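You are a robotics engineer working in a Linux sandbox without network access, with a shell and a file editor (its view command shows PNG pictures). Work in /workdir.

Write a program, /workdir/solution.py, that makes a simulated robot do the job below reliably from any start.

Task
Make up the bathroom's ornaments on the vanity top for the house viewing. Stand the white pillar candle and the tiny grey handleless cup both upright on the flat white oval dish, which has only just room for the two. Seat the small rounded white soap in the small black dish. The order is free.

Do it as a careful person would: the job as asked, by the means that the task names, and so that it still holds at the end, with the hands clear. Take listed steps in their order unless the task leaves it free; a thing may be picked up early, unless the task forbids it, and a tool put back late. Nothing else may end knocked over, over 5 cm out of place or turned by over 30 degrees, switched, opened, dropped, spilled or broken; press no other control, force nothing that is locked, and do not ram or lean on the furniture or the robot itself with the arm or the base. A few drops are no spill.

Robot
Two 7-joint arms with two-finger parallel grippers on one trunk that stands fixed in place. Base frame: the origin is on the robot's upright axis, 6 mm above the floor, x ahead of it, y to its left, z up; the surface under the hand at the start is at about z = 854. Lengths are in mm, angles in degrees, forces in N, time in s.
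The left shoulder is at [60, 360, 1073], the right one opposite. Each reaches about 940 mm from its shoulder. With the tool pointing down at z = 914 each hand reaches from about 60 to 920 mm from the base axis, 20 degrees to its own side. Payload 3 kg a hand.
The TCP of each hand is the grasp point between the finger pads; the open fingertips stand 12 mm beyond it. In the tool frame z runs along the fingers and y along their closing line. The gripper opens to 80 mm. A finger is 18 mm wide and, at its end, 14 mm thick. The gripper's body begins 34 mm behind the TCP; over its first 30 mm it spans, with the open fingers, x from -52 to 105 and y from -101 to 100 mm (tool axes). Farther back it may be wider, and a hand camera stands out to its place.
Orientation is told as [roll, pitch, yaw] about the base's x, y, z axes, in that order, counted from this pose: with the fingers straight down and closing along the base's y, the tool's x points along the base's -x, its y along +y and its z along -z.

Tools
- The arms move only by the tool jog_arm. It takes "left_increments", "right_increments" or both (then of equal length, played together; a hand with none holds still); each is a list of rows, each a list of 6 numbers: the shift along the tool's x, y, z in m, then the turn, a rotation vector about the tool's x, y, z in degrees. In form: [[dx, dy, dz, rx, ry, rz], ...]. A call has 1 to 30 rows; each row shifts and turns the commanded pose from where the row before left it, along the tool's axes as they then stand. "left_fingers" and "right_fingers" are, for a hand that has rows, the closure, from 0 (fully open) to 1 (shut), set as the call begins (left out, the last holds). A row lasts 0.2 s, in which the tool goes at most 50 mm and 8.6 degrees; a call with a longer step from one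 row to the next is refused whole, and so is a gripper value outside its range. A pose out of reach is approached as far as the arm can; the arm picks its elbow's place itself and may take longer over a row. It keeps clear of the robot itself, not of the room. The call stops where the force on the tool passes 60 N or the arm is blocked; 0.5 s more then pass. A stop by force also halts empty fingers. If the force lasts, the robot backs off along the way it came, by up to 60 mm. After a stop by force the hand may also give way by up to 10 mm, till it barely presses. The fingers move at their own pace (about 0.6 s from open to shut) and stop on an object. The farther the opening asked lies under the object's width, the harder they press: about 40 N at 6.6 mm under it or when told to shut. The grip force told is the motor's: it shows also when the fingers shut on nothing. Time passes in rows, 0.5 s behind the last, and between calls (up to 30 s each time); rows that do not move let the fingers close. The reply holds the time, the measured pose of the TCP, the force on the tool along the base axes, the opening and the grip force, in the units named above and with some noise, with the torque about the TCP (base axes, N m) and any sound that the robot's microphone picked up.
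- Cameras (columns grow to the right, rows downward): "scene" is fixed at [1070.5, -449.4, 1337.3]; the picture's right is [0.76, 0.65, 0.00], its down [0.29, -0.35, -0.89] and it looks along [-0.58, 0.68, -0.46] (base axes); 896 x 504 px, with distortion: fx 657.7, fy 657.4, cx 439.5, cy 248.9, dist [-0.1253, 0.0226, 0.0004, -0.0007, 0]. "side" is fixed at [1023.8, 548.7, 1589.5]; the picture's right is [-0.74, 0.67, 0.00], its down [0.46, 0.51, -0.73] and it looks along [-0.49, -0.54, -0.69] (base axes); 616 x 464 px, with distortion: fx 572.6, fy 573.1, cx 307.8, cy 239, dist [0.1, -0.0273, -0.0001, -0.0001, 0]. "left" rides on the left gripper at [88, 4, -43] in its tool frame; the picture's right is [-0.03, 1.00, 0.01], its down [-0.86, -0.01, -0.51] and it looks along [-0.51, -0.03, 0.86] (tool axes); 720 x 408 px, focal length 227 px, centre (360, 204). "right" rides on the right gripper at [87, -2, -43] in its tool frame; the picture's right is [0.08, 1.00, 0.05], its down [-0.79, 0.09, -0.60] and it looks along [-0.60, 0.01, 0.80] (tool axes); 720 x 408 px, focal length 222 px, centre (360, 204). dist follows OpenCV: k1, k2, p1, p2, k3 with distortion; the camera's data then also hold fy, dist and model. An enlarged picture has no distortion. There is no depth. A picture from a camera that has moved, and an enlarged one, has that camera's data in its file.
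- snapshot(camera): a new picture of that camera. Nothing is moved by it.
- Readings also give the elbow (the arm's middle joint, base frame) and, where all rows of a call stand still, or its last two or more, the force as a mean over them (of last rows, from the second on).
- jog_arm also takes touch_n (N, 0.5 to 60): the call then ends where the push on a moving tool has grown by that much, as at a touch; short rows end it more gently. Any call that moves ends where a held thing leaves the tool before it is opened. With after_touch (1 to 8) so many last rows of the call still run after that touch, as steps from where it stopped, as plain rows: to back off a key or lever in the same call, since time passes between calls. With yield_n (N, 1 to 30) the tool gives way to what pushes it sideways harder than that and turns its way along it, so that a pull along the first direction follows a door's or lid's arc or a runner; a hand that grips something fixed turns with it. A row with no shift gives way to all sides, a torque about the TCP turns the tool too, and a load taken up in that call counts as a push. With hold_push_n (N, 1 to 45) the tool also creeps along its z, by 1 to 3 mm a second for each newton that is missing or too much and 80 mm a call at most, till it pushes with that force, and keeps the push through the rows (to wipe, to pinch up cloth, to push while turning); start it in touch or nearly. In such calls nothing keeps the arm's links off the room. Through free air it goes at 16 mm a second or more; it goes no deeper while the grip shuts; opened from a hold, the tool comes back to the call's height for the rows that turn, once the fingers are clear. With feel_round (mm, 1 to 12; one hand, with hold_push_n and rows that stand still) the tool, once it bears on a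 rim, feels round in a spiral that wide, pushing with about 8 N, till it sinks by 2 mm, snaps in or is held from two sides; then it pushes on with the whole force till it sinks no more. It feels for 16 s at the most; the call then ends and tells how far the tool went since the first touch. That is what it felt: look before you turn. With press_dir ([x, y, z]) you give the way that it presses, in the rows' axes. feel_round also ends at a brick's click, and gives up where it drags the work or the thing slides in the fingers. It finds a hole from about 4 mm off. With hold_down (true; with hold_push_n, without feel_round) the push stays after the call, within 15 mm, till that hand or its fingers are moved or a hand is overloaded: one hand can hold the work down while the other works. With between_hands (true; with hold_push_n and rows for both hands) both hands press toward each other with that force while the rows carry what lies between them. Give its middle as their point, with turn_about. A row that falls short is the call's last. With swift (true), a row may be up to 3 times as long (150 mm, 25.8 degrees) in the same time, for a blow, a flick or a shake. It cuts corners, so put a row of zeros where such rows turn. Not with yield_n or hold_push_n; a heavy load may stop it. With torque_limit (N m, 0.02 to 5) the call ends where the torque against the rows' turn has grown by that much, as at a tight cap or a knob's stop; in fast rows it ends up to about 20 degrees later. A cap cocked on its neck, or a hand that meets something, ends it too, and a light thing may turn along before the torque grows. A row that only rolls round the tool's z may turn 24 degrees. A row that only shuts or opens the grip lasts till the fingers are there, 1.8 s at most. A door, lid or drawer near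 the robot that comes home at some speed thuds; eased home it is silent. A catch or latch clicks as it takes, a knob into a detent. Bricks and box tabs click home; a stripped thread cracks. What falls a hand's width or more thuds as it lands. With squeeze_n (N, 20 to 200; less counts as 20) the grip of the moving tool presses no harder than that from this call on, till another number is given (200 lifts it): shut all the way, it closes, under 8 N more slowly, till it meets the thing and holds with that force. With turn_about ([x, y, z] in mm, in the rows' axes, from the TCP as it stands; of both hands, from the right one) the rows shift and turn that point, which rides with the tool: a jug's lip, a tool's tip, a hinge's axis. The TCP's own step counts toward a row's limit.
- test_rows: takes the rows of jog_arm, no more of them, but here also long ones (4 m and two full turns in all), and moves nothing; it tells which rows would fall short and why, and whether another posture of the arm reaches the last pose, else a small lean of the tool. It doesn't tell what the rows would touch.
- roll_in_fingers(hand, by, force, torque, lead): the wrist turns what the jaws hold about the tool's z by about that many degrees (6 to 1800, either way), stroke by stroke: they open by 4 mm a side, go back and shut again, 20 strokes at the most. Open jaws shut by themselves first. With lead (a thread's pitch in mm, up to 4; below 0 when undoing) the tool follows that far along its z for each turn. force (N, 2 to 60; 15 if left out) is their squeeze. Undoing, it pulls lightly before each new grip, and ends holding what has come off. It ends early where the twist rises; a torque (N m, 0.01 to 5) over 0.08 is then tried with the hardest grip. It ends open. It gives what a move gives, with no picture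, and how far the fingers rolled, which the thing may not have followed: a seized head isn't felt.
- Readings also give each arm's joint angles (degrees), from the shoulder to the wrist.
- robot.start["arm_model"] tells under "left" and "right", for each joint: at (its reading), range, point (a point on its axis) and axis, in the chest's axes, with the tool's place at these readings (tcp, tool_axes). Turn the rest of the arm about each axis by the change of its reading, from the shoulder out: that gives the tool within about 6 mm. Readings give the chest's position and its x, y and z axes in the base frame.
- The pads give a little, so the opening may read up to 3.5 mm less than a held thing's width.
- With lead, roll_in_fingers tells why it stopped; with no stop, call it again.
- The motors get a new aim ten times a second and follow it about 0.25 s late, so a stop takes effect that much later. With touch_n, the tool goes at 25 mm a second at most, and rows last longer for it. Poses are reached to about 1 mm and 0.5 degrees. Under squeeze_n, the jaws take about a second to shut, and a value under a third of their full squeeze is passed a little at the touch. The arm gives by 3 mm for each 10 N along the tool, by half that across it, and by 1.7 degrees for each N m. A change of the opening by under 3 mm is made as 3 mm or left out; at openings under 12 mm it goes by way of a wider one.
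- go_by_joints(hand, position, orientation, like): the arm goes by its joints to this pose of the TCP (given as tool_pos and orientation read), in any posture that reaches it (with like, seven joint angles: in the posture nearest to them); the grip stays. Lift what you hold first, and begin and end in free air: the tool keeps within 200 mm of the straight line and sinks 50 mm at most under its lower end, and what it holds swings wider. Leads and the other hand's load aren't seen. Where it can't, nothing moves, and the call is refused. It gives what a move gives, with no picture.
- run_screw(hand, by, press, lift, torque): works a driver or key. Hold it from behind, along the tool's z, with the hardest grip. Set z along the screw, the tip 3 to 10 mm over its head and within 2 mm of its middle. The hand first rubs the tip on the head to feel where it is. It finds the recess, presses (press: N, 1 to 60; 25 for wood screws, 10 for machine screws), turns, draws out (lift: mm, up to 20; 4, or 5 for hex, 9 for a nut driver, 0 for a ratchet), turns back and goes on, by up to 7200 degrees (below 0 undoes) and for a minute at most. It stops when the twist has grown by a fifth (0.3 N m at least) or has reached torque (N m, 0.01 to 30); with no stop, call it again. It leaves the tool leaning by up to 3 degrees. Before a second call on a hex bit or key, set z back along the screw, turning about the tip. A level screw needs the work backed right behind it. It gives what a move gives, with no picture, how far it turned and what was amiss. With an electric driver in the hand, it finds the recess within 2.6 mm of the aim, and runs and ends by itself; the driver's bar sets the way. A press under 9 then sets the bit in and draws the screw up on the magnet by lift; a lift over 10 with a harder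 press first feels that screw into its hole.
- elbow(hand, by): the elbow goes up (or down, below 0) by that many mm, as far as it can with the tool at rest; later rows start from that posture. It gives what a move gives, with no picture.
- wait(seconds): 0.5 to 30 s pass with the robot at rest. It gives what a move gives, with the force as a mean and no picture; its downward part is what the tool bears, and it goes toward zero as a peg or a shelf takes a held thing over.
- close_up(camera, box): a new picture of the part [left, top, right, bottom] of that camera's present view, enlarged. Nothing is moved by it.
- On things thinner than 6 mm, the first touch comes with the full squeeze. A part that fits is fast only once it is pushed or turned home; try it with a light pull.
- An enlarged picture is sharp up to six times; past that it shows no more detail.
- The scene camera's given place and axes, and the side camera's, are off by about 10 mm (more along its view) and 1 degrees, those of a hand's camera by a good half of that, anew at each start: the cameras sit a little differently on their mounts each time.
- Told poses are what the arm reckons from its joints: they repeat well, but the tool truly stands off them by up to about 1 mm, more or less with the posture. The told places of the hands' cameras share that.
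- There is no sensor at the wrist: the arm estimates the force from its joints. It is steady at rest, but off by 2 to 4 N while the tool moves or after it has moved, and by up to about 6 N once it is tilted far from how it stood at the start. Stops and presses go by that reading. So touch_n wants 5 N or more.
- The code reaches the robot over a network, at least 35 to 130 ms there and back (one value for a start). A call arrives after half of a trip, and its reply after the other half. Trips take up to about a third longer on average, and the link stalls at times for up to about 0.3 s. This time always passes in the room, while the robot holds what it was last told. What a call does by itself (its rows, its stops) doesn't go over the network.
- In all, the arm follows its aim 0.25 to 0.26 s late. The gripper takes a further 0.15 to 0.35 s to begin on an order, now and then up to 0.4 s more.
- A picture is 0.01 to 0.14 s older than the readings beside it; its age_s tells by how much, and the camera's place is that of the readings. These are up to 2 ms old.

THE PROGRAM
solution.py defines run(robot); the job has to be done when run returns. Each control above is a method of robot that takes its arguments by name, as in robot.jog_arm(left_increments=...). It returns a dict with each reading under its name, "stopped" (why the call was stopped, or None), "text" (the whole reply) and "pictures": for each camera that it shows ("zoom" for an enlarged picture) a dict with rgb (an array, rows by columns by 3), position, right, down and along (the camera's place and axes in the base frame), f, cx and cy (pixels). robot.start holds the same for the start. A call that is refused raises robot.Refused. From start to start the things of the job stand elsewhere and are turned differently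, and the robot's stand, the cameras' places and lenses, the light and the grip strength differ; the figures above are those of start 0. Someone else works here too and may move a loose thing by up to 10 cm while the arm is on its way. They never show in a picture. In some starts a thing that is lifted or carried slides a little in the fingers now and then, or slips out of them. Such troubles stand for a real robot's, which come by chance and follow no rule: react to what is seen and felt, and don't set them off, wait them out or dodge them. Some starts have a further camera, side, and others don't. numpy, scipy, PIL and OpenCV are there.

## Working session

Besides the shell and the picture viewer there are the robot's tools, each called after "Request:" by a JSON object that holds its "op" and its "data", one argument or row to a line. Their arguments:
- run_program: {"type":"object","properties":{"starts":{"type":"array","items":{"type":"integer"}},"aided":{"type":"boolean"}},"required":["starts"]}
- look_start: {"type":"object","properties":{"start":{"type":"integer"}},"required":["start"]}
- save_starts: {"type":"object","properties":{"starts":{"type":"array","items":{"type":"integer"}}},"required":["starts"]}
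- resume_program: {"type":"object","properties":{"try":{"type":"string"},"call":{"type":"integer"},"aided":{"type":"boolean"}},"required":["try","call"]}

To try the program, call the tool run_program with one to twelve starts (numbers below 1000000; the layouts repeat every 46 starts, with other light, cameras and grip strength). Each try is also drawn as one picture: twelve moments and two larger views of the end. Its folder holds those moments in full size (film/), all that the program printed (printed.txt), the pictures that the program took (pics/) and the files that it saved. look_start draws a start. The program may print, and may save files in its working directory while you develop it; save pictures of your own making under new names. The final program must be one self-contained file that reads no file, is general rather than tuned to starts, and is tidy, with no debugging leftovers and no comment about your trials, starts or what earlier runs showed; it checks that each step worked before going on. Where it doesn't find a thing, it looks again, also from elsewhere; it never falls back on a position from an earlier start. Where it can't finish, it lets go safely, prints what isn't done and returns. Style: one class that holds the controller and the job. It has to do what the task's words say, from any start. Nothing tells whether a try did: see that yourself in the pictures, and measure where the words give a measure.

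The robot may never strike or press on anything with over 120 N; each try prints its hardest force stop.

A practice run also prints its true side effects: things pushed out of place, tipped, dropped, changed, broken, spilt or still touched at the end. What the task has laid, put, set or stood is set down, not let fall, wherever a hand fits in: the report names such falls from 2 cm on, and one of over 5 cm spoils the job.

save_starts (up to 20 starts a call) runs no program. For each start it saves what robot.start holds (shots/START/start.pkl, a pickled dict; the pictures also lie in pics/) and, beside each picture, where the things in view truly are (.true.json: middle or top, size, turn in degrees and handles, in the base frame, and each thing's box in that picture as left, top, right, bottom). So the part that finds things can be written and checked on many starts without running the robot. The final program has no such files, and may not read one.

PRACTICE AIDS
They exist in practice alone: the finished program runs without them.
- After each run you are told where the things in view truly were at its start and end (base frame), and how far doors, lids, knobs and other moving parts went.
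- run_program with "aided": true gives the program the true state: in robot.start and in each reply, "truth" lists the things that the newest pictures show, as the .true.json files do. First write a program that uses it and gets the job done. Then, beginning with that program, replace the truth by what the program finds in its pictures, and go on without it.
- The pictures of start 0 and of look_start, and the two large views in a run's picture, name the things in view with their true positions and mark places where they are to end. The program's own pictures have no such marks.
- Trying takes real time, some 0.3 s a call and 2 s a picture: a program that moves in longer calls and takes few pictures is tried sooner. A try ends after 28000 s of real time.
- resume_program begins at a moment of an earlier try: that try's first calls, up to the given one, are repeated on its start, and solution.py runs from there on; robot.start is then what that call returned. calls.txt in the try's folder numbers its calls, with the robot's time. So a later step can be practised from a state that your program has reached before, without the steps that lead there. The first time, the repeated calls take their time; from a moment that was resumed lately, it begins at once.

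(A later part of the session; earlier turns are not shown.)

```bash
cd /workdir; grep -h "  reg" runs/007_start[0178]/dev.txt | tr -d '[]' | awk '{a+=$2*$2;b+=$3*$3;c+=$4*$4;n++} END{print n,sqrt(a/n),sqrt(b/n),sqrt(c/n)}'; for s in 0 4; do grep -v "^note\|  reg" runs/007_start$s/dev.txt | grep -A22 "PLAN soap" | grep "fit1\|INHAND\|held\|TOUCH" | cut -c1-170; grep "note soap" runs/007_start$s/dev.txt | cut -c1-150; done
```

```text
49 0.234303 0.259119 0.212852
  fit1 soap mid [773.2 258.3 874. ] yaw 84 lean 9.7 sc 1.00,0.99 e0.56 o0.94 i0.00 moved [2.3 0.  1.7]  ERR [1.2 0.3 1. ] tilt 0
  fit1 soap mid [771.3 258.  872.1] yaw 92 lean 10.2 sc 1.00,0.99 e0.74 o0.34 i0.00 moved [ 0.  -0.3 -0.2]  ERR [-0.7  0.  -0.9] tilt 0
  INHAND soap foot [-4.5  1.1 22.8] mid [-1.3  0.   4.8] ry 10.1 belief foot [-4.2  1.1 22.7]
     T held guest soap [-0.5  0.5  3.7] tilt 0 z [881.0, 919.0] belief [-1.   0.   4.8]
     T held guest soap [-0.5  0.5  3.6] tilt 4 z [1043.0, 1085.0] belief [-1.   0.   4.8]
     T held guest soap [-0.6  0.3  3.4] tilt 10 z [901.0, 947.0] belief [-1.   0.   4.8]
     T held guest soap [-0.5  0.2  4. ] tilt 10 z [890.0, 936.0] belief [-1.   0.   4.8]
  fit1 soap mid [624.9 -99.7 911.6] yaw 40 lean 3.5 sc 1.00,0.99 e0.83 o0.19 i0.00 moved [-0.8 -0.6 -0.5]  ERR [-1.1 -0.7 -1.4] tilt 10
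  INHAND soap foot [-5.2  1.1 23. ] mid [-2.   0.   5.1] ry 10.1 belief foot [-4.2  1.1 22.7]
  fit1 black dish mid [629.  -99.2 860.3] yaw 28 lean 0.0 sc 0.96,1.03 e0.79 o0.80 i0.00 moved [2.4 1.2 0. ]  ERR [2.  0.8 0.3] tilt 0
note soap soap mid [770.8 258.1 872.8] yaw 93 lean 0.0 sc 1.00,0.99 e0.67 o0.82 i0.00 ERR [-1.2  0.1 -0.2] tilt 0
note soap soap mid [770.9 258.3 872.3] yaw 92 lean 10.2 sc 1.00,0.99 e0.67 o0.84 i0.00 ERR [-1.1  0.3 -0.7] tilt 0
note soap soap mid [ 624.9 -102.3  877.6] yaw 41 lean 2.0 sc 1.00,0.99 e0.81 o0.91 i0.00 ERR [-1.1 -0.3  0.6] tilt 0
     T held pillar candle [-3.1 -0.  30. ] tilt 5 z [1104.0, 1187.0] belief [-0.7  0.  25.7]
     T held pillar candle [-2.9  0.  29.5] tilt 5 z [1104.0, 1187.0] belief [-0.7  0.  25.7]
   #325 223.7 l n30 [636.9, 476.9, 1088.3] [0.1, 0.0, -10.1] F [0.0, -0.2, 0.7] gap 44.6 0.0 stopped in row 29 (left hand): the held thing left the tool; the comma ['hear
     T held pillar candle [  0.4  31.2 201.4] tilt 90 z [853.0, 922.0] belief [-0.7  0.  25.7]
     T held pillar candle [  0.7  31.2 201.8] tilt 90 z [853.0, 922.0] belief [-0.7  0.  25.7]
  fit1 candle mid [645.6 511.1 887.6] yaw 56 lean 87.7 sc 1.02,1.00 e0.65 o0.63 i0.00 moved [1.3 1.9 0.3]  ERR [3.6 3.1 0.6] tilt 90
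  fit1 candle mid [645.8 508.9 887.6] yaw 52 lean 87.8 sc 1.02,1.00 e0.79 o0.00 i0.00 moved [0.4 0.5 0.4]  ERR [1.8 2.9 0.6] tilt 90
     T held pillar candle [-7.1  0.4  6.7] tilt 62 z [1122.0, 1217.0] belief [-10.2  -0.    3.9]
     T held pillar candle [-8.   0.1  6.2] tilt 62 z [1121.0, 1216.0] belief [-10.2  -0.    3.9]
     T held pillar candle [-8.   0.2  6.2] tilt 62 z [1121.0, 1216.0] belief [-10.2  -0.    3.9]
     T held pillar candle [-8.   0.2  6.2] tilt 62 z [1121.0, 1216.0] belief [-10.2  -0.    3.9]
  fit1 soap mid [ 770.7 -109.   879.7] yaw 61 lean 14.3 sc 1.02,0.97 e0.67 o0.89 i0.00 moved [-0.4 -1.1  0.7]  ERR [-0.3 -1.  -1.3] tilt 0
     T held pillar candle [-7.1  0.2  6.3] tilt 62 z [1121.0, 1216.0] belief [-10.2  -0.    3.9]
     T held pillar candle [-8.   0.2  6.2] tilt 62 z [1121.0, 1216.0] belief [-10.2  -0.    3.9]
     T held pillar candle [-8.   0.2  6.2] tilt 62 z [1121.0, 1216.0] belief [-10.2  -0.    3.9]
  fit1 soap mid [ 771.7 -107.9  881.3] yaw 57 lean 14.6 sc 1.02,0.97 e0.81 o0.65 i0.00 moved [ 0.1 -0.2  2.2]  ERR [-0.3  0.1  0.3] tilt 0
  INHAND soap foot [-4.9 -3.5 21.3] mid [-1.6 -0.   4. ] ry 10.7 belief foot [-5.9 -3.5 23.3]
     T held guest soap [-1.6  0.2  3.6] tilt 0 z [886.0, 924.0] belief [-2.6  0.   6. ]
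     T held guest soap [-2.6  0.6  3.8] tilt 10 z [899.0, 946.0] belief [-2.6  0.   6. ]
  fit1 soap mid [686.7 -79.4 921.8] yaw -42 lean 11.5 sc 1.02,0.97 e0.82 o0.30 i0.00 moved [0.8 0.3 2.1]  ERR [ 0.7 -0.4 -0.2] tilt 10
note soap soap mid [ 770.9 -108.   880.8] yaw 55 lean 0.0 sc 1.02,0.97 e0.62 o0.90 i0.00 ERR [-0.1 -0.  -0.2] tilt 0
note soap soap mid [ 770.9 -107.9  879.2] yaw 57 lean 7.1 sc 1.02,0.97 e0.63 o0.90 i0.00 ERR [-0.1  0.1 -1.8] tilt 0
note soap soap mid [ 770.9 -108.   879.2] yaw 60 lean 11.5 sc 1.02,0.97 e0.63 o0.90 i0.00 ERR [-0.1  0.  -1.8] tilt 0
note soap soap mid [ 771.1 -108.   879. ] yaw 57 lean 14.6 sc 1.02,0.97 e0.64 o0.90 i0.00 ERR [ 0.1  0.  -2. ] tilt 0
note soap soap mid [689.1 -76.6 884.4] yaw -54 lean 3.5 sc 1.02,0.97 e0.78 o0.89 i0.00 ERR [ 0.1  0.4 -0.6] tilt 0
note soap soap mid [689.2 -76.5 884.3] yaw -54 lean 2.1 sc 1.02,0.97 e0.78 o0.86 i0.00 ERR [ 0.2  0.5 -0.7] tilt 0
note soap soap mid [689.2 -76.6 884.5] yaw -54 lean 2.4 sc 1.02,0.97 e0.78 o0.89 i0.00 ERR [ 0.2  0.4 -0.5] tilt 0
note soap soap mid [689.1 -76.6 884.8] yaw -54 lean 2.8 sc 1.02,0.97 e0.78 o0.90 i0.00 ERR [ 0.1  0.4 -0.2] tilt 0
```

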